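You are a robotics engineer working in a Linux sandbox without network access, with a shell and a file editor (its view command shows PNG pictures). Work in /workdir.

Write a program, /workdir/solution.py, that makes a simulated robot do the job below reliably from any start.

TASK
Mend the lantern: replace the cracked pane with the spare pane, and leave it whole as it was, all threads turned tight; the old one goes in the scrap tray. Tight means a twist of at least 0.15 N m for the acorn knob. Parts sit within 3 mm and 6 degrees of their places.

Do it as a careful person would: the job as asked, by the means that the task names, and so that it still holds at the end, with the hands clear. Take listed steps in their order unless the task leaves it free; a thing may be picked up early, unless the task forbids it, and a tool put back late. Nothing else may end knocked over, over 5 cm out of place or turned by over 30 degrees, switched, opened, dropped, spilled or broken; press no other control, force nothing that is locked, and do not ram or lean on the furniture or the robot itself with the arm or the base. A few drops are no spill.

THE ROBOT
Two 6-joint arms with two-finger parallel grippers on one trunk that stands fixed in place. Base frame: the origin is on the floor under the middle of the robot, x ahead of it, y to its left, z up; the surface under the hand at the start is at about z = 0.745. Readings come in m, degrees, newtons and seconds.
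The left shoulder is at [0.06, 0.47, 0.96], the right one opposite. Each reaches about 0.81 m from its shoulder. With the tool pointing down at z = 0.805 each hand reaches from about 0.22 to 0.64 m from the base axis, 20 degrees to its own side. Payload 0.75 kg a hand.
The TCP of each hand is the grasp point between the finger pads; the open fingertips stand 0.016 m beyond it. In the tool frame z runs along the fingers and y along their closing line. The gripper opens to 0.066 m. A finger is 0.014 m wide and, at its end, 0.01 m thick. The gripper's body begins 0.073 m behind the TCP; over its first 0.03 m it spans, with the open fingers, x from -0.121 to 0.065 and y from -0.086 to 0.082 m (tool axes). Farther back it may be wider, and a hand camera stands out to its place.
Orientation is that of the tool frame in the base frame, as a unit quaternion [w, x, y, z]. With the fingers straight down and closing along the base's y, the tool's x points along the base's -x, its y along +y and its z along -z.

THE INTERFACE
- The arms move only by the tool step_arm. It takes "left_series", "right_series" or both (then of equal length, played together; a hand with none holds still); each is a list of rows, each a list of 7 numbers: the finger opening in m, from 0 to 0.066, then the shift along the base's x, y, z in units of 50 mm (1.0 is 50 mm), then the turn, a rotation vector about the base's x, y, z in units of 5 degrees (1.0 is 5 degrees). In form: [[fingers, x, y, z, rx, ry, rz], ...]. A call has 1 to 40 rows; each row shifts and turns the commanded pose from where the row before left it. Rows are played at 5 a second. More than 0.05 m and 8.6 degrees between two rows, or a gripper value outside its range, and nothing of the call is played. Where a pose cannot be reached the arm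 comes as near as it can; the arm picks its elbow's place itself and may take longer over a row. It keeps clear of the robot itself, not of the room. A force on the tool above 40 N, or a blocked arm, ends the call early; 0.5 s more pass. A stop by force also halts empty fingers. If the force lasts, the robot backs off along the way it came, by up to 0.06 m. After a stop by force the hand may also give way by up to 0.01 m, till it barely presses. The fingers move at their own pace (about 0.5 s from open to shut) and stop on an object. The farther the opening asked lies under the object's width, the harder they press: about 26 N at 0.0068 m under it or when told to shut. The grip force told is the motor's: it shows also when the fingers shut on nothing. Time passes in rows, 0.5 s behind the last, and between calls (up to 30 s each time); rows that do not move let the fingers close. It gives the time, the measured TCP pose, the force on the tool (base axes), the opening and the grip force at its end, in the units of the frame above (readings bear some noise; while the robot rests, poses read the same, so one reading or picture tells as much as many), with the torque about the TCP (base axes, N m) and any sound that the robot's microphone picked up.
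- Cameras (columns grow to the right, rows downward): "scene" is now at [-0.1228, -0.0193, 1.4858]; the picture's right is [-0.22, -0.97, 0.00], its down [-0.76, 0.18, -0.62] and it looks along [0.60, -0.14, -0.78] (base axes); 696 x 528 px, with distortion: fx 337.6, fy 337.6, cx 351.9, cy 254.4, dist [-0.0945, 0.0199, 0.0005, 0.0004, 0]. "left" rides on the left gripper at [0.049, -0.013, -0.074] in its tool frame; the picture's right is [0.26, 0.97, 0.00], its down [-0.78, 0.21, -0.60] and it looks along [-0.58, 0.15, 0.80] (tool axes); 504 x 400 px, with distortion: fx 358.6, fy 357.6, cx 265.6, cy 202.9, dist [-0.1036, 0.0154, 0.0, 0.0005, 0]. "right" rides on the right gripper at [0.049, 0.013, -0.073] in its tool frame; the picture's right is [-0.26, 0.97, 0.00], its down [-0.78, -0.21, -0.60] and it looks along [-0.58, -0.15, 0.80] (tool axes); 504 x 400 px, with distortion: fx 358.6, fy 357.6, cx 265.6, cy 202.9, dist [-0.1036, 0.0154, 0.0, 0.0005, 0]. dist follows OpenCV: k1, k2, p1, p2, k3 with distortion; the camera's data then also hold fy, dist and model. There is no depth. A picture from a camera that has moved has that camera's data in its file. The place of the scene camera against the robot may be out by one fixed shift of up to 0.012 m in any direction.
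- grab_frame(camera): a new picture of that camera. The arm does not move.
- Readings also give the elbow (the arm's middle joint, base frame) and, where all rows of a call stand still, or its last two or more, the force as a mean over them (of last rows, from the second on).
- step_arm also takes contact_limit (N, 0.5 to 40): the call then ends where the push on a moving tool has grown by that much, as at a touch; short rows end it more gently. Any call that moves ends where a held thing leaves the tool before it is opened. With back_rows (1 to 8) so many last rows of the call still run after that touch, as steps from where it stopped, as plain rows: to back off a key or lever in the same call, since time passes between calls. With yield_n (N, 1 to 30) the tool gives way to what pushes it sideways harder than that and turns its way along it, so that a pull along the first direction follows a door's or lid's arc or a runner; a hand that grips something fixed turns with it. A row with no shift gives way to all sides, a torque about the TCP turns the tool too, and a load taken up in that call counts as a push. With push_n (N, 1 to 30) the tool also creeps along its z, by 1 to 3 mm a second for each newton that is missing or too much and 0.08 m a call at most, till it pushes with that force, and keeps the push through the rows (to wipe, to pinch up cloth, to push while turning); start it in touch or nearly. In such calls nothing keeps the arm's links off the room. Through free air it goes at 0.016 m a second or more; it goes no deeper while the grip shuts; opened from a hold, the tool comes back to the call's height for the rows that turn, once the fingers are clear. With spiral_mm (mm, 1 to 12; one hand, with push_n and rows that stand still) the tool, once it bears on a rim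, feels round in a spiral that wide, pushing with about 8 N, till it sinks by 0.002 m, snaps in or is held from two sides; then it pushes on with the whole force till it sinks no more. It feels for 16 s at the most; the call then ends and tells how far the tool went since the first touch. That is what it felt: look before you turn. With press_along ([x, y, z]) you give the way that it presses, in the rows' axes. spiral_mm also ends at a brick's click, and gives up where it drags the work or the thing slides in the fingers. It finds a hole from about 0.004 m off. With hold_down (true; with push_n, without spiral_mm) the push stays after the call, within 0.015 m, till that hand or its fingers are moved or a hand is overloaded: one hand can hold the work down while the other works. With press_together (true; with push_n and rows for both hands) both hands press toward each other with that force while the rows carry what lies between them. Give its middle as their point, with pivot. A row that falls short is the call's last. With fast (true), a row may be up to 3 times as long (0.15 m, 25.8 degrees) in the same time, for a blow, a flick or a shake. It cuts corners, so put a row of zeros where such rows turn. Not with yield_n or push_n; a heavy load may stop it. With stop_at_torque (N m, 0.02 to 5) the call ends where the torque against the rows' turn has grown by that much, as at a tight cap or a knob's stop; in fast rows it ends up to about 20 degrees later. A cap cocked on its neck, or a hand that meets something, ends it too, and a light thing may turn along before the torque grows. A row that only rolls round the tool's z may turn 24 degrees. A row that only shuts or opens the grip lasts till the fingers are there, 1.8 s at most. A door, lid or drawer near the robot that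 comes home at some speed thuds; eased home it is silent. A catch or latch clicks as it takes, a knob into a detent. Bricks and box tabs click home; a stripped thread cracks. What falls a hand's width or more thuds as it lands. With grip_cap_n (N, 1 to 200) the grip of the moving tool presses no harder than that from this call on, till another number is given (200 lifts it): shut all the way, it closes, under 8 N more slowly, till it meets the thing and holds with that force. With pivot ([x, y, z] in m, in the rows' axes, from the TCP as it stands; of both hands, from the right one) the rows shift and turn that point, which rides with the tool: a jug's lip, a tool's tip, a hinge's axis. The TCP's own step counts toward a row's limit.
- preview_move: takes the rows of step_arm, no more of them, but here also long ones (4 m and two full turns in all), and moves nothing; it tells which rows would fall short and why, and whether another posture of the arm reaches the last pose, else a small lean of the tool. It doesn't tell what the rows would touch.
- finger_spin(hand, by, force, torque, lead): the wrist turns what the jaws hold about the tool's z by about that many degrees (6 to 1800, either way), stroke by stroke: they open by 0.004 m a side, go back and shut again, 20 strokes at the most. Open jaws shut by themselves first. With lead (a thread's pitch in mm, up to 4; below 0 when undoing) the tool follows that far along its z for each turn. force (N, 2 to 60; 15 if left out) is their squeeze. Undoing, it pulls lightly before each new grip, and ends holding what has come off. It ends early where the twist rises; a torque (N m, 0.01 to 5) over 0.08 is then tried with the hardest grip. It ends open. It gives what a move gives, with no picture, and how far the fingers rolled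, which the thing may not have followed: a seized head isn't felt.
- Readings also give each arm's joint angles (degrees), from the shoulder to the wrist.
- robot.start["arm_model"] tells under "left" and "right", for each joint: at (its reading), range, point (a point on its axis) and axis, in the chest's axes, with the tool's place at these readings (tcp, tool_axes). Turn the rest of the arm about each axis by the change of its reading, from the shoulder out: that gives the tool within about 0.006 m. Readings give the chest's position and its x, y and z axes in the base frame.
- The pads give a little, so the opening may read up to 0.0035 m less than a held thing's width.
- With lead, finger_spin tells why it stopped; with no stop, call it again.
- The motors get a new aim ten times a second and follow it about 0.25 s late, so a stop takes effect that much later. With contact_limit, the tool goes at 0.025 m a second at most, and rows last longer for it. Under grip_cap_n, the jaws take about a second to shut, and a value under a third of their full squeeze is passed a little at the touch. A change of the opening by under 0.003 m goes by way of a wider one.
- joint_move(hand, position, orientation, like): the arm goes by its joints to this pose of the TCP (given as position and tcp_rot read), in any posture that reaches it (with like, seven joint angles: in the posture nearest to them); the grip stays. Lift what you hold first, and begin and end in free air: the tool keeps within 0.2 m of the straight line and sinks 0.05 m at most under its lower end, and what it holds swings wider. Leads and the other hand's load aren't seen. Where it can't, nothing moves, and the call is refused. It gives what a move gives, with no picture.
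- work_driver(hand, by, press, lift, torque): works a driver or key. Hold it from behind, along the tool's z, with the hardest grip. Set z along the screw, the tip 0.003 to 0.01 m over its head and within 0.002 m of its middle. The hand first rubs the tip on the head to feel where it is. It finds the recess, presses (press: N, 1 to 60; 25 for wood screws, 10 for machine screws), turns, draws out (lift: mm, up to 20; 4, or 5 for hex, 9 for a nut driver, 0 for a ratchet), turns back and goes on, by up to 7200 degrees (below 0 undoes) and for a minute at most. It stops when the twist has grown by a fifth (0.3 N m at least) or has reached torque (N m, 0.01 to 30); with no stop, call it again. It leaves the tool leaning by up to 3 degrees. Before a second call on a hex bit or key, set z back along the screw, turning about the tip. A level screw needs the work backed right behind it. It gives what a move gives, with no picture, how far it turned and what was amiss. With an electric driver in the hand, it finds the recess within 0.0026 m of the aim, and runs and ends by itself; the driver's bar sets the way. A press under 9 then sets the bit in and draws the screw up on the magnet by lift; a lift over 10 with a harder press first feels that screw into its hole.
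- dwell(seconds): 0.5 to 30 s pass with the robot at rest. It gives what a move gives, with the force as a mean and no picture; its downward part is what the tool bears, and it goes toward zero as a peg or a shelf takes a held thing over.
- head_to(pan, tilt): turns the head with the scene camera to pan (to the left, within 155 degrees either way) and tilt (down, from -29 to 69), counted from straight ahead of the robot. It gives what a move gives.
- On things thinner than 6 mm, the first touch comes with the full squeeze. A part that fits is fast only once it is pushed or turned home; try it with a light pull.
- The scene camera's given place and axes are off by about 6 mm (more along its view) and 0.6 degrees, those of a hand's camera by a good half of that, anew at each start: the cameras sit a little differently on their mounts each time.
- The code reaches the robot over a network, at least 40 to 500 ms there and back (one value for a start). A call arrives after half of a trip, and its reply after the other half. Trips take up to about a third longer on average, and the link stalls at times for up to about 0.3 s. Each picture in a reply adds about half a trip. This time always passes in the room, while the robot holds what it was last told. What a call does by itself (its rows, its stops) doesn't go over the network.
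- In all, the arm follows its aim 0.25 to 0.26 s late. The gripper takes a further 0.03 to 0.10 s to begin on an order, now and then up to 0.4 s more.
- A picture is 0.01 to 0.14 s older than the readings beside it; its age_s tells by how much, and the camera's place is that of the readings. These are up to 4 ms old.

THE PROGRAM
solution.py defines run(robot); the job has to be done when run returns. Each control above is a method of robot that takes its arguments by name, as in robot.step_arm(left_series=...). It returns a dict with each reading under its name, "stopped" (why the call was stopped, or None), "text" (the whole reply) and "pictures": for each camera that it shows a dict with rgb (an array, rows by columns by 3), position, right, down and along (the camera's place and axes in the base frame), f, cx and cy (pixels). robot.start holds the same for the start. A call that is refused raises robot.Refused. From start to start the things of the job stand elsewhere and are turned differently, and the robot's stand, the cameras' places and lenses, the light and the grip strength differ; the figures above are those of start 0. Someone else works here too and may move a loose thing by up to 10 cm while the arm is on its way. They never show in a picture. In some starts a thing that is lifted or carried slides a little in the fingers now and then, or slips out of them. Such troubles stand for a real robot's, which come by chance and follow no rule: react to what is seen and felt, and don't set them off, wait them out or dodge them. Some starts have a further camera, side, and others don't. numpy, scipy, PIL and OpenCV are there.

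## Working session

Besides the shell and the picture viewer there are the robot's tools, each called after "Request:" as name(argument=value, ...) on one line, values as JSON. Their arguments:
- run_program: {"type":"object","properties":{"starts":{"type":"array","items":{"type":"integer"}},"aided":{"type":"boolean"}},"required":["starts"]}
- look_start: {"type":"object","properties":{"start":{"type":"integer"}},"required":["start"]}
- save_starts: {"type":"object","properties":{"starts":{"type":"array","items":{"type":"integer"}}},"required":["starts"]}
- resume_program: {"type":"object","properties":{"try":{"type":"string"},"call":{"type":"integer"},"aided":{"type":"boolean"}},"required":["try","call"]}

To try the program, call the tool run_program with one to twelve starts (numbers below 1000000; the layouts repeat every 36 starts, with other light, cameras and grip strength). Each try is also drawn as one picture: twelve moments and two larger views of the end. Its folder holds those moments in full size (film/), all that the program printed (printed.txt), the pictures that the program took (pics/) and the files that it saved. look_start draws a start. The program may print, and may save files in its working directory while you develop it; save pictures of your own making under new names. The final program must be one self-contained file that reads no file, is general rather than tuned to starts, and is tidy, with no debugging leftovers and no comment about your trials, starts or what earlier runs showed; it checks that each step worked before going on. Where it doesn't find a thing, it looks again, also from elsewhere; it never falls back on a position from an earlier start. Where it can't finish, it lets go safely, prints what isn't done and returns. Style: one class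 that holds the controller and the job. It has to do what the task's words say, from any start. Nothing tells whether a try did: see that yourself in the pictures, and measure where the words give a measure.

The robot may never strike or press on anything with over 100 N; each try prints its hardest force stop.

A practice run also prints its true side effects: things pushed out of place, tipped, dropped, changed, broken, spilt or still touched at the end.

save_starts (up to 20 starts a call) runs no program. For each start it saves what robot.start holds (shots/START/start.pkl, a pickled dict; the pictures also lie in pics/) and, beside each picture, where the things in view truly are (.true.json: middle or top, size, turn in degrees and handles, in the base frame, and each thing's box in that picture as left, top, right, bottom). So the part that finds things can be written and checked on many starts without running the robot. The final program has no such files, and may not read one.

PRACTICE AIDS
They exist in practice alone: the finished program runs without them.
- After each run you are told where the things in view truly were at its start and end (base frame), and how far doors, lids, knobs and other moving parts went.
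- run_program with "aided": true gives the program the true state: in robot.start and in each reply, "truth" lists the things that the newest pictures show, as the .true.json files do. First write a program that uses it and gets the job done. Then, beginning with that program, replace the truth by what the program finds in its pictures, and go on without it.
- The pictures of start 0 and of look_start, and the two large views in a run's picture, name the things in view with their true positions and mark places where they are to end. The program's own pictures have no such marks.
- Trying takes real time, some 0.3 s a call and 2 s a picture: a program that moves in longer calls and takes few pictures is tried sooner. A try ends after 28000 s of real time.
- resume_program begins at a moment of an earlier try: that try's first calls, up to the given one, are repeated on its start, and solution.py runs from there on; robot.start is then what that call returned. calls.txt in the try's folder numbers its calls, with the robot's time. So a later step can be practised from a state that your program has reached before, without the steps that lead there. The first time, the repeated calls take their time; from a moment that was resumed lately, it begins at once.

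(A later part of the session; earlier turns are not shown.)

View /workdir/dev/check218.png

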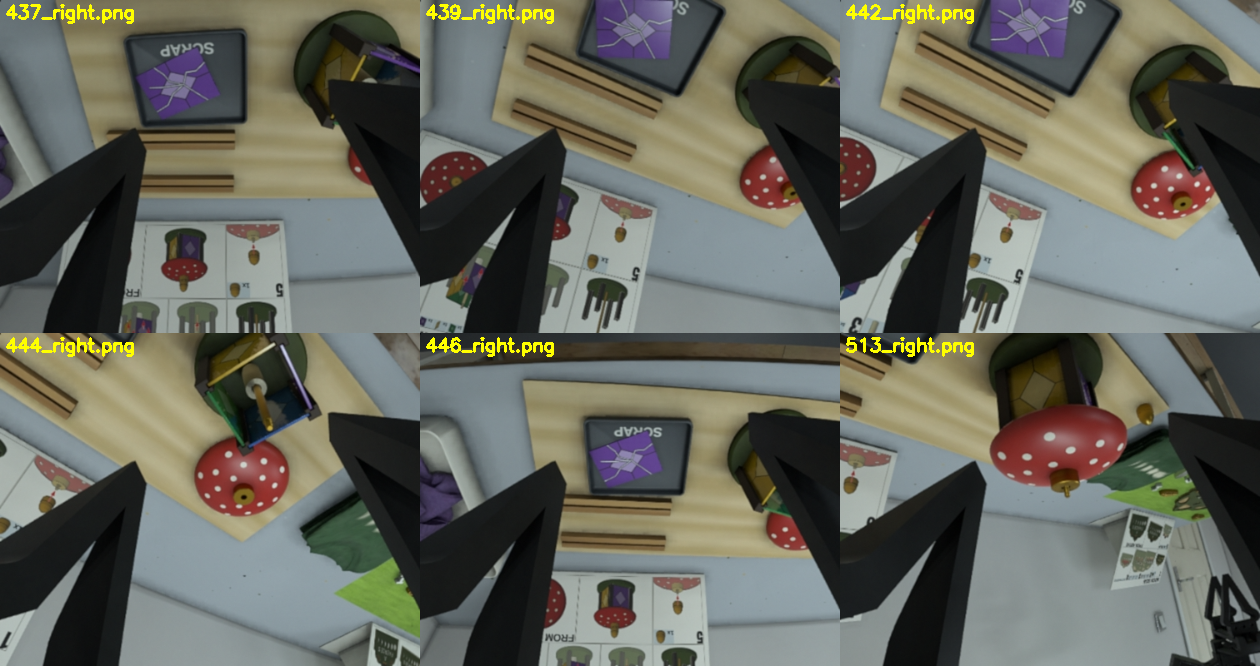

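Request:
run_program(starts=[224,225,226,227,228,229,230,231,232,233,234,235])

```text
start 224: the program ran to its end; ended at 1058 s after 572 calls; force stops 0; side effects: none; picture: runs/059_start224/film.png
truly, at the start (base frame, m): lantern frame middle [0.419, 0.02, 0.838], turned -108.0 degrees; spare pane middle [0.491, -0.198, 0.8], turned -88.0 degrees; yellow pane middle [0.406, -0.017, 0.814], turned -18.0 degrees; blue pane middle [0.431, 0.057, 0.814], turned 162.0 degrees; toadstool roof middle [0.419, 0.02, 0.887], turned -108.0 degrees; acorn knob middle [0.419, 0.02, 0.928], turned -108.0 degrees; cracked pane middle [0.382, 0.032, 0.814], turned -108.0 degrees; scrap tray top [0.372, -0.267, 0.758], turned -88.0 degrees; scrap tray middle [0.372, -0.267, 0.763], turned -88.0 degrees; lantern project board middle [0.45, -0.084, 0.756], turned -88.0 degrees; folded green t-shirt middle [0.457, 0.355, 0.776], turned -89.0 degrees
truly, at the end (base frame, m): lantern frame middle [0.417, 0.024, 0.838], turned -108.0 degrees; spare pane middle [0.38, 0.036, 0.814], turned -108.0 degrees; blue pane middle [0.429, 0.061, 0.814], turned 162.0 degrees; toadstool roof middle [0.417, 0.023, 0.887], turned -108.0 degrees; acorn knob middle [0.417, 0.024, 0.928], turned 93.0 degrees; cracked pane middle [0.365, -0.282, 0.759], turned 168.0 degrees; scrap tray top [0.371, -0.267, 0.758], turned -88.0 degrees; scrap tray middle [0.371, -0.267, 0.763], turned -88.0 degrees; folded green t-shirt middle [0.457, 0.355, 0.776], turned -89.0 degrees; folded green t-shirt middle [0.467, 0.36, 0.755], turned -91.0 degrees; sign letter a middle [0.337, 0.547, 0.751], turned -70.0 degrees; half moon middle [0.422, 0.553, 0.751], turned -65.0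 degrees; lantern project board middle [0.449, -0.084, 0.756], turned -88.0 degrees; purple t-shirt middle [0.481, -0.588, 0.783]; laundry tray middle [0.477, -0.58, 0.772], turned -90.0 degrees; sign letter i middle [0.512, 0.58, 0.751], turned -55.0 degrees
The lantern is mended.

start 225: the program ran to its end; ended at 872 s after 574 calls; force stops 0; side effects: none; picture: runs/059_start225/film.png
truly, at the start (base frame, m): lantern frame middle [0.411, 0.006, 0.838], turned -120.0 degrees; spare pane middle [0.502, -0.145, 0.8], turned -87.0 degrees; yellow pane middle [0.391, -0.028, 0.814], turned -30.0 degrees; blue pane middle [0.43, 0.04, 0.814], turned 150.0 degrees; toadstool roof middle [0.411, 0.006, 0.887], turned -120.0 degrees; acorn knob middle [0.411, 0.006, 0.928], turned -120.0 degrees; cracked pane middle [0.377, 0.026, 0.814], turned -120.0 degrees; scrap tray top [0.384, -0.216, 0.758], turned -87.0 degrees; scrap tray middle [0.384, -0.216, 0.763], turned -87.0 degrees; lantern project board middle [0.46, -0.032, 0.756], turned -87.0 degrees; purple t-shirt middle [0.481, -0.538, 0.783]; laundry tray middle [0.477, -0.53, 0.772], turned -90.0 degrees
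truly, at the end (base frame, m): lantern frame middle [0.411, 0.005, 0.838], turned -121.0 degrees; spare pane middle [0.377, 0.024, 0.814], turned -121.0 degrees; blue pane middle [0.431, 0.038, 0.814], turned 149.0 degrees; toadstool roof middle [0.41, 0.004, 0.887], turned -120.0 degrees; acorn knob middle [0.411, 0.005, 0.928], turned 144.0 degrees; cracked pane middle [0.37, -0.217, 0.759], turned -87.0 degrees; scrap tray top [0.383, -0.215, 0.758], turned -87.0 degrees; folded green t-shirt middle [0.457, 0.405, 0.776], turned -89.0 degrees; scrap tray middle [0.383, -0.215, 0.763], turned -87.0 degrees; folded green t-shirt middle [0.467, 0.409, 0.755], turned -91.0 degrees; purple t-shirt middle [0.481, -0.538, 0.783]; laundry tray middle [0.477, -0.53, 0.772], turned -90.0 degrees; lantern project board middle [0.459, -0.031, 0.756], turned -87.0 degrees
bring lantern: stopped in row 1 (left hand): the held thing left the tool; the commanded pose is now the measured one
The lantern is mended.

start 226: the program ran to its end; ended at 965 s after 557 calls; force stops 0; side effects: none; picture: runs/059_start226/film.png
truly, at the start (base frame, m): lantern frame middle [0.402, 0.143, 0.838], turned -96.0 degrees; spare pane middle [0.452, -0.08, 0.8], turned -90.0 degrees; yellow pane middle [0.398, 0.104, 0.814], turned -6.0 degrees; blue pane middle [0.406, 0.182, 0.814], turned 174.0 degrees; toadstool roof middle [0.402, 0.143, 0.887], turned -96.0 degrees; acorn knob middle [0.402, 0.143, 0.928], turned -96.0 degrees; cracked pane middle [0.363, 0.147, 0.814], turned -96.0 degrees; scrap tray top [0.33, -0.146, 0.758], turned -90.0 degrees; scrap tray middle [0.33, -0.146, 0.763], turned -90.0 degrees; lantern project board middle [0.414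, 0.035, 0.756], turned -90.0 degrees; folded green t-shirt middle [0.407, 0.455, 0.776], turned -89.0 degrees; folded green t-shirt middle [0.417, 0.459, 0.755], turned -91.0 degrees
truly, at the end (base frame, m): lantern frame middle [0.396, 0.133, 0.838], turned -100.0 degrees; spare pane middle [0.358, 0.139, 0.814], turned -100.0 degrees; blue pane middle [0.403, 0.171, 0.814], turned 170.0 degrees; toadstool roof middle [0.395, 0.133, 0.887], turned -100.0 degrees; acorn knob middle [0.396, 0.133, 0.928], turned 88.0 degrees; cracked pane middle [0.322, -0.15, 0.759], turned -94.0 degrees; scrap tray top [0.33, -0.145, 0.758], turned -90.0 degrees; purple t-shirt middle [0.431, -0.488, 0.783]; scrap tray middle [0.33, -0.145, 0.763], turned -90.0 degrees; laundry tray middle [0.427, -0.48, 0.772], turned -90.0 degrees; lantern project board middle [0.414, 0.035, 0.756], turned -90.0 degrees
The lantern is mended.

start 227: the program ran to its end; ended at 963 s after 612 calls; force stops 0; side effects: none; picture: runs/059_start227/film.png
truly, at the start (base frame, m): lantern frame middle [0.357, 0.031, 0.838], turned -51.0 degrees; spare pane middle [0.44, -0.167, 0.8], turned -88.0 degrees; green pane middle [0.387, 0.056, 0.814], turned 129.0 degrees; blue pane middle [0.332, 0.062, 0.814], turned -141.0 degrees; toadstool roof middle [0.357, 0.031, 0.887], turned -51.0 degrees; acorn knob middle [0.357, 0.031, 0.928], turned -51.0 degrees; cracked pane middle [0.326, 0.007, 0.814], turned -51.0 degrees; scrap tray top [0.32, -0.236, 0.758], turned -88.0 degrees; lantern project board middle [0.4, -0.054, 0.756], turned -88.0 degrees; scrap tray middle [0.32, -0.236, 0.763], turned -88.0 degrees; folded green t-shirt middle [0.407, 0.405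, 0.776], turned -89.0 degrees; folded green t-shirt middle [0.417, 0.409, 0.755], turned -91.0 degrees
truly, at the end (base frame, m): lantern frame middle [0.364, 0.032, 0.838], turned -50.0 degrees; spare pane middle [0.335, 0.007, 0.814], turned -50.0 degrees; green pane middle [0.394, 0.057, 0.814], turned 130.0 degrees; blue pane middle [0.339, 0.062, 0.814], turned -140.0 degrees; toadstool roof middle [0.364, 0.031, 0.887], turned -50.0 degrees; acorn knob middle [0.364, 0.032, 0.928], turned -156.0 degrees; cracked pane middle [0.308, -0.237, 0.759], turned -89.0 degrees; scrap tray top [0.32, -0.235, 0.758], turned -88.0 degrees; scrap tray middle [0.32, -0.235, 0.763], turned -88.0 degrees; folded green t-shirt middle [0.407, 0.405, 0.776], turned -89.0 degrees; purple t-shirt middle [0.431, -0.538, 0.783]; laundry tray middle [0.427, -0.53, 0.772], turned -90.0 degrees; lantern project board middle [0.4, -0.053, 0.756], turned -88.0 degrees
The lantern is mended.

start 228: the program ran to its end; ended at 916 s after 606 calls; force stops 0; side effects: none; picture: runs/059_start228/film.png
truly, at the start (base frame, m): lantern frame middle [0.347, 0.011, 0.838], turned -97.0 degrees; spare pane middle [0.446, -0.101, 0.8], turned -93.0 degrees; blue pane middle [0.352, 0.049, 0.814], turned 173.0 degrees; toadstool roof middle [0.347, 0.011, 0.887], turned -97.0 degrees; acorn knob middle [0.347, 0.011, 0.928], turned -97.0 degrees; cracked pane middle [0.308, 0.016, 0.814], turned -97.0 degrees; scrap tray top [0.321, -0.159, 0.758], turned -93.0 degrees; lantern project board middle [0.416, 0.015, 0.756], turned -93.0 degrees; scrap tray middle [0.321, -0.159, 0.763], turned -93.0 degrees; folded green t-shirt middle [0.407, 0.455, 0.776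], turned -89.0 degrees
truly, at the end (base frame, m): lantern frame middle [0.354, 0.006, 0.838], turned -91.0 degrees; spare pane middle [0.315, 0.006, 0.814], turned -90.0 degrees; blue pane middle [0.354, 0.045, 0.814], turned 179.0 degrees; toadstool roof middle [0.353, 0.006, 0.887], turned -90.0 degrees; acorn knob middle [0.354, 0.006, 0.928], turned 154.0 degrees; cracked pane middle [0.309, -0.163, 0.759], turned -98.0 degrees; scrap tray top [0.32, -0.159, 0.758], turned -93.0 degrees; folded green t-shirt middle [0.407, 0.455, 0.776], turned -89.0 degrees; purple t-shirt middle [0.431, -0.488, 0.783]; scrap tray middle [0.32, -0.159, 0.763], turned -93.0 degrees; folded green t-shirt middle [0.417, 0.459, 0.755], turned -91.0 degrees; laundry tray middle [0.427, -0.48, 0.772], turned -90.0 degrees
The lantern is mended.

start 229: the program ran to its end; ended at 935 s after 587 calls; force stops 0; side effects: none; picture: runs/059_start229/film.png
truly, at the start (base frame, m): lantern frame middle [0.431, 0.054, 0.838], turned -84.0 degrees; spare pane middle [0.502, -0.158, 0.8], turned -92.0 degrees; green pane middle [0.469, 0.058, 0.814], turned 96.0 degrees; blue pane middle [0.427, 0.093, 0.814], turned -174.0 degrees; toadstool roof middle [0.431, 0.054, 0.887], turned -84.0 degrees; acorn knob middle [0.431, 0.054, 0.928], turned -84.0 degrees; cracked pane middle [0.392, 0.05, 0.814], turned -84.0 degrees; scrap tray top [0.378, -0.219, 0.758], turned -92.0 degrees; scrap tray middle [0.378, -0.219, 0.763], turned -92.0 degrees; lantern project board middle [0.469, -0.042, 0.756], turned -92.0 degrees; folded green t-shirt middle [0.457, 0.405, 0.776], turned -89.0 degrees; folded green t-shirt middle [0.467, 0.41, 0.755], turned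 -91.0 degrees
truly, at the end (base frame, m): lantern frame middle [0.435, 0.054, 0.838], turned -84.0 degrees; spare pane middle [0.396, 0.05, 0.814], turned -84.0 degrees; yellow pane middle [0.439, 0.015, 0.814], turned 6.0 degrees; green pane middle [0.474, 0.059, 0.814], turned 96.0 degrees; blue pane middle [0.43, 0.093, 0.814], turned -174.0 degrees; toadstool roof middle [0.434, 0.054, 0.887], turned -84.0 degrees; acorn knob middle [0.435, 0.054, 0.928], turned -164.0 degrees; cracked pane middle [0.366, -0.222, 0.759], turned -92.0 degrees; scrap tray top [0.377, -0.219, 0.758], turned -92.0 degrees; scrap tray middle [0.377, -0.219, 0.763], turned -92.0 degrees; folded green t-shirt middle [0.457, 0.405, 0.776], turned -89.0 degrees; purple t-shirt middle [0.481, -0.538, 0.783]; laundry tray middle [0.477, -0.53, 0.772], turned -90.0 degrees; lantern project board middle [0.468, -0.042, 0.756], turned -92.0 degrees
fit knob: the knob has moved
The lantern is mended.

start 230: the program ran to its end; ended at 961 s after 598 calls; force stops 0; side effects: none; picture: runs/059_start230/film.png
truly, at the start (base frame, m): lantern frame middle [0.419, 0.078, 0.838], turned -61.0 degrees; spare pane middle [0.492, -0.172, 0.8], turned -90.0 degrees; yellow pane middle [0.438, 0.044, 0.814], turned 29.0 degrees; blue pane middle [0.4, 0.112, 0.814], turned -151.0 degrees; toadstool roof middle [0.419, 0.078, 0.887], turned -61.0 degrees; acorn knob middle [0.419, 0.078, 0.928], turned -61.0 degrees; cracked pane middle [0.385, 0.059, 0.814], turned -61.0 degrees; scrap tray top [0.374, -0.128, 0.758], turned -170.0 degrees; scrap tray middle [0.374, -0.128, 0.763], turned -170.0 degrees; lantern project board middle [0.456, -0.057, 0.756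], turned -90.0 degrees; folded green t-shirt middle [0.457, 0.405, 0.776], turned -89.0 degrees; folded green t-shirt middle [0.467, 0.409, 0.755], turned -91.0 degrees
truly, at the end (base frame, m): lantern frame middle [0.427, 0.081, 0.838], turned -62.0 degrees; spare pane middle [0.393, 0.063, 0.814], turned -62.0 degrees; yellow pane middle [0.446, 0.047, 0.814], turned 28.0 degrees; blue pane middle [0.409, 0.116, 0.814], turned -152.0 degrees; toadstool roof middle [0.427, 0.081, 0.887], turned -62.0 degrees; acorn knob middle [0.427, 0.081, 0.928], turned -171.0 degrees; cracked pane middle [0.384, -0.134, 0.759], turned -160.0 degrees; scrap tray top [0.374, -0.128, 0.758], turned -170.0 degrees; folded green t-shirt middle [0.457, 0.405, 0.776], turned -89.0 degrees; folded green t-shirt middle [0.467, 0.409, 0.755], turned -91.0 degrees; scrap tray middle [0.374, -0.128, 0.763], turned -170.0 degrees; purple t-shirt middle [0.481, -0.538, 0.783]; laundry tray middle [0.477, -0.53, 0.772], turned -90.0 degrees; sign letter a middle [0.337, 0.597, 0.751], turned -70.0 degrees; lantern project board middle [0.456, -0.057, 0.756], turned -90.0 degrees; half moon middle [0.422, 0.603, 0.751], turned -65.0 degrees
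The lantern is mended.

start 231: the program ran to its end; ended at 1071 s after 593 calls; force stops 0; side effects: none; picture: runs/059_start231/film.png
truly, at the start (base frame, m): lantern frame middle [0.434, 0.069, 0.838], turned -115.0 degrees; spare pane middle [0.444, -0.12, 0.8], turned -91.0 degrees; yellow pane middle [0.418, 0.034, 0.814], turned -25.0 degrees; blue pane middle [0.45, 0.105, 0.814], turned 155.0 degrees; toadstool roof middle [0.434, 0.069, 0.887], turned -115.0 degrees; acorn knob middle [0.434, 0.069, 0.928], turned -115.0 degrees; cracked pane middle [0.398, 0.085, 0.814], turned -115.0 degrees; scrap tray top [0.321, -0.183, 0.758], turned -91.0 degrees; scrap tray middle [0.321, -0.183, 0.763], turned -91.0 degrees; lantern project board middle [0.409, -0.005, 0.756], turned -91.0 degrees; lantern leaflet middle [0.695, -0.167, 0.878], turned -91.0 degrees; purple t-shirt middle [0.431, -0.488, 0.783]
truly, at the end (base frame, m): lantern frame middle [0.437, 0.07, 0.838], turned -114.0 degrees; spare pane middle [0.401, 0.085, 0.814], turned -114.0 degrees; blue pane middle [0.454, 0.105, 0.814], turned 156.0 degrees; toadstool roof middle [0.437, 0.069, 0.887], turned -114.0 degrees; acorn knob middle [0.437, 0.07, 0.928], turned 97.0 degrees; cracked pane middle [0.313, -0.2, 0.759], turned 162.0 degrees; scrap tray top [0.321, -0.183, 0.758], turned -91.0 degrees; folded green t-shirt middle [0.407, 0.455, 0.776], turned -89.0 degrees; scrap tray middle [0.321, -0.183, 0.763], turned -91.0 degrees; purple t-shirt middle [0.431, -0.488, 0.783]; folded green t-shirt middle [0.417, 0.459, 0.755], turned -91.0 degrees; laundry tray middle [0.427, -0.48, 0.772], turned -90.0 degrees; sign letter a middle [0.287, 0.647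, 0.751], turned -70.0 degrees; half moon middle [0.372, 0.653, 0.751], turned -65.0 degrees; lantern project board middle [0.408, -0.004, 0.756], turned -91.0 degrees
The lantern is mended.

start 232: the program ran to its end; ended at 814 s after 444 calls; force stops 0; side effects: lantern knob on the floor; picture: runs/059_start232/film.png
truly, at the start (base frame, m): lantern frame middle [0.484, 0.137, 0.838], turned -71.0 degrees; spare pane middle [0.504, -0.105, 0.8], turned -90.0 degrees; blue pane middle [0.471, 0.174, 0.814], turned -161.0 degrees; toadstool roof middle [0.484, 0.137, 0.887], turned -71.0 degrees; acorn knob middle [0.484, 0.137, 0.928], turned -71.0 degrees; cracked pane middle [0.447, 0.124, 0.814], turned -71.0 degrees; scrap tray top [0.382, -0.17, 0.758], turned -90.0 degrees; scrap tray middle [0.382, -0.17, 0.763], turned -90.0 degrees; lantern project board middle [0.467, 0.01, 0.756], turned -90.0 degrees; folded green t-shirt middle [0.457, 0.455, 0.776], turned -89.0 degrees
truly, at the end (base frame, m): lantern frame middle [0.384, 0.066, 0.838], turned -122.0 degrees; spare pane middle [0.504, -0.105, 0.8], turned -90.0 degrees; blue pane middle [0.404, 0.099, 0.814], turned 148.0 degrees; toadstool roof middle [0.384, 0.067, 0.887], turned -122.0 degrees; acorn knob middle [-0.331, 0.369, 0.012], turned -102.0 degrees; cracked pane middle [0.351, 0.087, 0.814], turned -122.0 degrees; scrap tray top [0.382, -0.169, 0.758], turned -90.0 degrees; folded green t-shirt middle [0.457, 0.455, 0.776], turned -89.0 degrees; scrap tray middle [0.382, -0.169, 0.763], turned -90.0 degrees; folded green t-shirt middle [0.467, 0.459, 0.755], turned -91.0 degrees; purple t-shirt middle [0.481, -0.488, 0.783]; laundry tray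 middle [0.477, -0.48, 0.772], turned -90.0 degrees
remove knob: stopped in row 3 (left hand): the held thing left the tool; the commanded pose is now the measured one
remove knob: the knob was not found
remove knob: the knob was not found
remove knob: the knob was not found
remove knob: the knob was not found
remove knob: the knob was not found
Not done: unscrew the knob; lift off the roof; put the cracked pane in the scrap tray; slide the spare pane in; put the roof back on; screw the knob on tight; put the lantern back where it stood

start 233: the program ran to its end; ended at 1110 s after 671 calls; force stops 0; side effects: none; picture: runs/059_start233/film.png
truly, at the start (base frame, m): lantern frame middle [0.527, 0.117, 0.838], turned -61.0 degrees; spare pane middle [0.506, -0.162, 0.8], turned -86.0 degrees; green pane middle [0.561, 0.136, 0.814], turned 119.0 degrees; blue pane middle [0.508, 0.151, 0.814], turned -151.0 degrees; toadstool roof middle [0.527, 0.117, 0.887], turned -61.0 degrees; acorn knob middle [0.527, 0.117, 0.928], turned -61.0 degrees; cracked pane middle [0.492, 0.098, 0.814], turned -61.0 degrees; scrap tray top [0.389, -0.235, 0.758], turned -86.0 degrees; scrap tray middle [0.389, -0.235, 0.763], turned -86.0 degrees; lantern project board middle [0.462, -0.05, 0.756], turned -86.0 degrees; folded green t-shirt middle [0.457, 0.405, 0.776], turned -89.0 degrees; folded green t-shirt middle [0.467, 0.409, 0.755], turned -91.0 degrees
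truly, at the end (base frame, m): lantern frame middle [0.534, 0.121, 0.838], turned -54.0 degrees; spare pane middle [0.503, 0.097, 0.814], turned -54.0 degrees; green pane middle [0.565, 0.144, 0.814], turned 126.0 degrees; blue pane middle [0.51, 0.152, 0.814], turned -144.0 degrees; toadstool roof middle [0.533, 0.12, 0.887], turned -53.0 degrees; acorn knob middle [0.534, 0.121, 0.928], turned -44.0 degrees; cracked pane middle [0.378, -0.239, 0.759], turned -90.0 degrees; scrap tray top [0.389, -0.234, 0.758], turned -86.0 degrees; scrap tray middle [0.389, -0.234, 0.763], turned -86.0 degrees; folded green t-shirt middle [0.457, 0.405, 0.776], turned -89.0 degrees; folded green t-shirt middle [0.467, 0.409, 0.755], turned -91.0 degrees; purple t-shirt middle [0.481, -0.538, 0.783]; laundry tray middle [0.477, -0.53, 0.772], turned -90.0 degrees; half moon middle [0.422, 0.603, 0.751], turned -65.0 degrees; lantern project board middle [0.461, -0.049, 0.756], turned -86.0 degrees
fit knob: the knob has moved
The lantern is mended.

start 234: the program ran to its end; ended at 960 s after 624 calls; force stops 0; side effects: none; picture: runs/059_start234/film.png
truly, at the start (base frame, m): lantern frame middle [0.445, 0.092, 0.838], turned -115.0 degrees; spare pane middle [0.485, -0.168, 0.8], turned -89.0 degrees; yellow pane middle [0.428, 0.057, 0.814], turned -25.0 degrees; blue pane middle [0.462, 0.128, 0.814], turned 155.0 degrees; toadstool roof middle [0.445, 0.092, 0.887], turned -115.0 degrees; acorn knob middle [0.445, 0.092, 0.928], turned -115.0 degrees; cracked pane middle [0.41, 0.109, 0.814], turned -115.0 degrees; scrap tray top [0.365, -0.236, 0.758], turned -89.0 degrees; scrap tray middle [0.365, -0.236, 0.763], turned -89.0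 degrees; lantern project board middle [0.446, -0.054, 0.756], turned -89.0 degrees; folded green t-shirt middle [0.457, 0.405, 0.776], turned -89.0 degrees
truly, at the end (base frame, m): lantern frame middle [0.443, 0.097, 0.838], turned -107.0 degrees; spare pane middle [0.406, 0.107, 0.814], turned -107.0 degrees; blue pane middle [0.454, 0.134, 0.814], turned 163.0 degrees; toadstool roof middle [0.443, 0.096, 0.887], turned -106.0 degrees; acorn knob middle [0.443, 0.097, 0.928], turned -159.0 degrees; cracked pane middle [0.361, -0.25, 0.759], turned 166.0 degrees; scrap tray top [0.365, -0.236, 0.758], turned -89.0 degrees; scrap tray middle [0.365, -0.236, 0.763], turned -89.0 degrees; folded green t-shirt middle [0.457, 0.405, 0.776], turned -89.0 degrees; folded green t-shirt middle [0.467, 0.409, 0.755], turned -91.0 degrees; purple t-shirt middle [0.481, -0.538, 0.783]; laundry tray middle [0.477, -0.53, 0.772], turned -90.0 degrees; sign letter a middle [0.337, 0.597, 0.751], turned -70.0 degrees; half moon middle [0.422, 0.603, 0.751], turned -65.0 degrees; lantern project board middle [0.446, -0.054, 0.756], turned -89.0 degrees
The lantern is mended.

start 235: the program ran to its end; ended at 1102 s after 717 calls; force stops 0; side effects: none; picture: runs/059_start235/film.png
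truly, at the start (base frame, m): lantern frame middle [0.374, 0.109, 0.838], turned -62.0 degrees; spare pane middle [0.444, -0.133, 0.8], turned -90.0 degrees; green pane middle [0.408, 0.127, 0.814], turned 118.0 degrees; blue pane middle [0.356, 0.143, 0.814], turned -152.0 degrees; toadstool roof middle [0.374, 0.109, 0.887], turned -62.0 degrees; acorn knob middle [0.374, 0.109, 0.928], turned -62.0 degrees; cracked pane middle [0.339, 0.091, 0.814], turned -62.0 degrees; scrap tray top [0.347, -0.142, 0.758], turned 80.0 degrees; scrap tray middle [0.347, -0.142, 0.763], turned 80.0 degrees; lantern project board middle [0.408, -0.018, 0.756], turned -90.0 degrees; folded green t-shirt middle [0.407, 0.455, 0.776], turned -89.0 degrees; folded green t-shirt middle [0.417, 0.459, 0.755], turned -91.0 degrees
truly, at the end (base frame, m): lantern frame middle [0.373, 0.11, 0.838], turned -62.0 degrees; green pane middle [0.407, 0.129, 0.814], turned 118.0 degrees; blue pane middle [0.355, 0.145, 0.814], turned -152.0 degrees; toadstool roof middle [0.372, 0.109, 0.887], turned -62.0 degrees; acorn knob middle [0.373, 0.11, 0.928], turned -170.0 degrees; cracked pane middle [0.348, -0.157, 0.759], turned -167.0 degrees; scrap tray top [0.346, -0.142, 0.758], turned 80.0 degrees; folded green t-shirt middle [0.407, 0.455, 0.776], turned -89.0 degrees; purple t-shirt middle [0.431, -0.488, 0.783]; folded green t-shirt middle [0.417, 0.459, 0.755], turned -91.0 degrees; laundry tray middle [0.427, -0.48, 0.772], turned -90.0 degrees; scrap tray middle [0.346, -0.142, 0.763], turned 80.0 degrees; sign letter a middle [0.287, 0.647, 0.751], turned -70.0 degrees; lantern project board middle [0.407, -0.018, 0.756], turned -90.0 degrees; half moon middle [0.372, 0.653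, 0.751], turned -65.0 degrees
fit roof: stopped in row 1 (left hand): the held thing left the tool; the commanded pose is now the measured one
fit roof: the roof has moved
return lantern: the hand meets something on its way
The lantern is mended.
```

```bash
cd /workdir; md5sum solution.py; wc -l solution.py; ls dev; ls runs | tail -20; ls runs/059_start232 runs/059_start235; cat runs/059_start232/printed.txt; echo ------; cat runs/059_start235/printed.txt
```

```text
ceb2977df5dc5288cbf21bf70bcc6852  solution.py
1817 solution.py
__pycache__
a.png
b.png
ba0.py
ba1.pkl
ba1.py
ba2.py
check218.png
cls.py
cls_v4.py
core.py
crop.py
dots1.npy
e.py
e1.py
ed.py
err.py
err1.pkl
err19.pkl
err2.py
err26.pkl
err3.pkl
err3.py
err4.py
err5.py
ev
fing.py
fing2.py
h.py
hdr.py
id1.py
load.py
maps.py
mk
plot.py
proxy.py
rg
roof.py
sheet.py
sm
sol.py
sol_v1.py
sol_v2.py
sol_v3.py
sol_v5.py
stub_full.py
t1.py
t10.py
t11.py
t12.py
t13.py
t14.py
t15.py
t16.py
t17.py
t18.py
t19.py
t2.py
t20.py
t21.py
t22.py
t23.py
t24.py
t25.py
t26.py
t27.py
t28.py
t29.py
t3.py
t30.py
t31.py
t32.py
t33.py
t34.py
t35.py
t36.py
t37.py
t38.py
t39.py
t4.py
t40.py
t5.py
t6.py
t7.py
t8.py
t9.py
tab.py
top.py
top_v4.py
tr
tt
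u1.py
u2.py
u3.py
u4.py
u5.py
u6.py
u7.py
u8.py
u9.py
v.py
057_start217
057_start218
057_start219
057_start220
057_start221
057_start222
057_start223
058_start218
059_start224
059_start225
059_start226
059_start227
059_start228
059_start229
059_start230
059_start231
059_start232
059_start233
059_start234
059_start235
runs/059_start232:
calls.txt
film
film.png
pics
printed.txt
solution.py

runs/059_start235:
calls.txt
film
film.png
pics
printed.txt
solution.py
remove knob: stopped in row 3 (left hand): the held thing left the tool; the commanded pose is now the measured one
remove knob: the knob was not found
remove knob: the knob was not found
remove knob: the knob was not found
remove knob: the knob was not found
remove knob: the knob was not found
Not done: unscrew the knob; lift off the roof; put the cracked pane in the scrap tray; slide the spare pane in; put the roof back on; screw the knob on tight; put the lantern back where it stood
------
fit roof: stopped in row 1 (left hand): the held thing left the tool; the commanded pose is now the measured one
fit roof: the roof has moved
return lantern: the hand meets something on its way
The lantern is mended.
```

View /workdir/runs/059_start235/film.png

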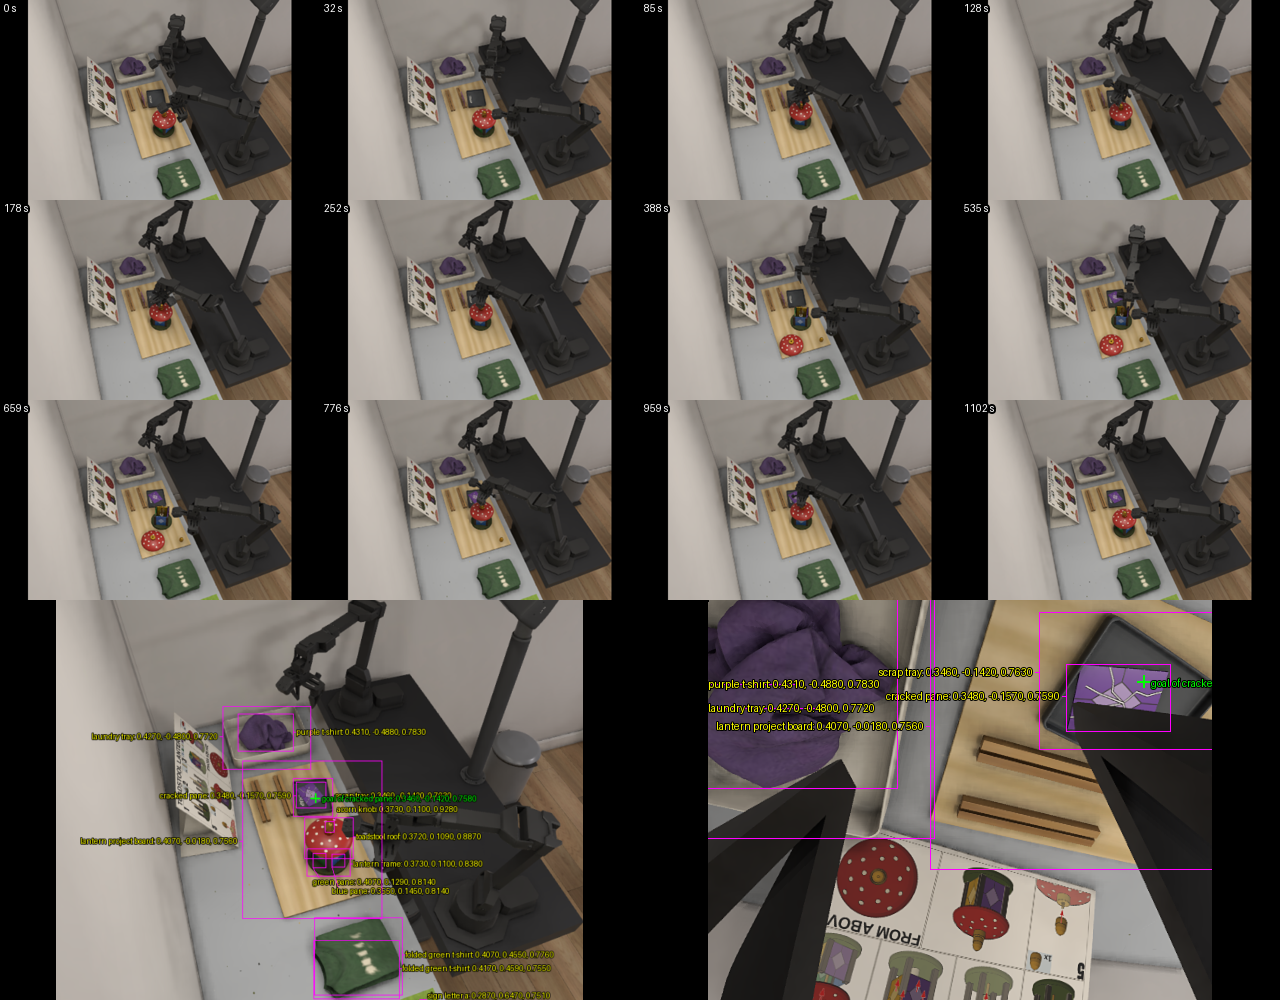

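View /workdir/runs/059_start232/film.png

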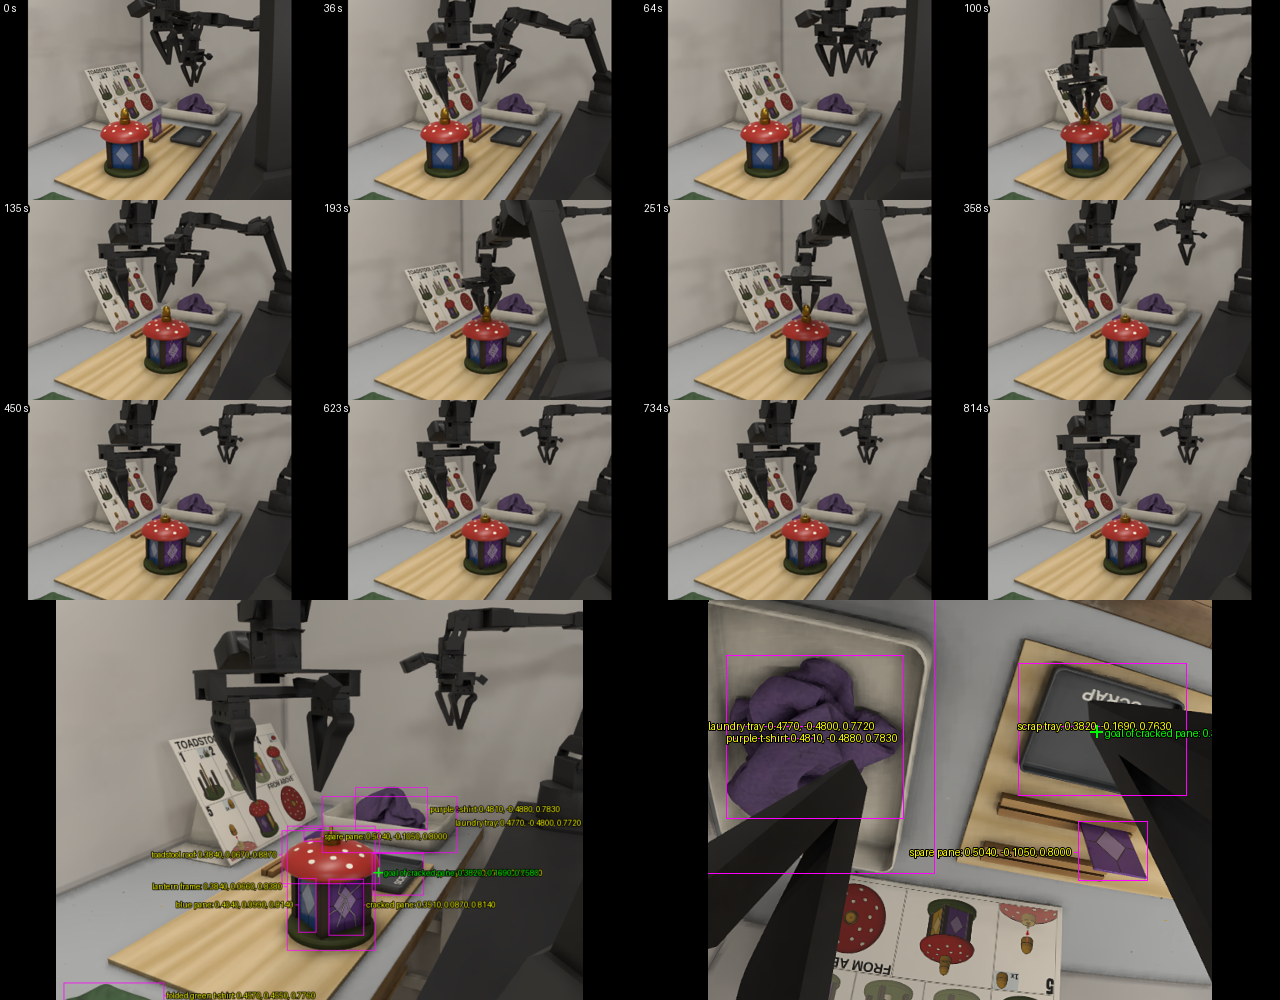

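```bash
cd /workdir; ls runs/059_start235/pics | grep png | tail -40; grep -n "left the tool" -B14 -A6 runs/059_start232/calls.txt | cut -c1-260
```

```text
512_left.png
514_left.png
517_left.png
519_left.png
521_left.png
524_left.png
526_left.png
536_left.png
540_left.png
558_left.png
562_left.png
565_right.png
568_left.png
570_left.png
587_left.png
614_left.png
619_left.png
625_left.png
633_left.png
642_left.png
655_left.png
662_left.png
669_left.png
677_left.png
683_left.png
704_right.png
707_left.png
712_left.png
719_left.png
736_left.png
739_left.png
741_left.png
744_right.png
746_right.png
750_right.png
753_left.png
756_left.png
759_left.png
770_left.png
774_left.png
```

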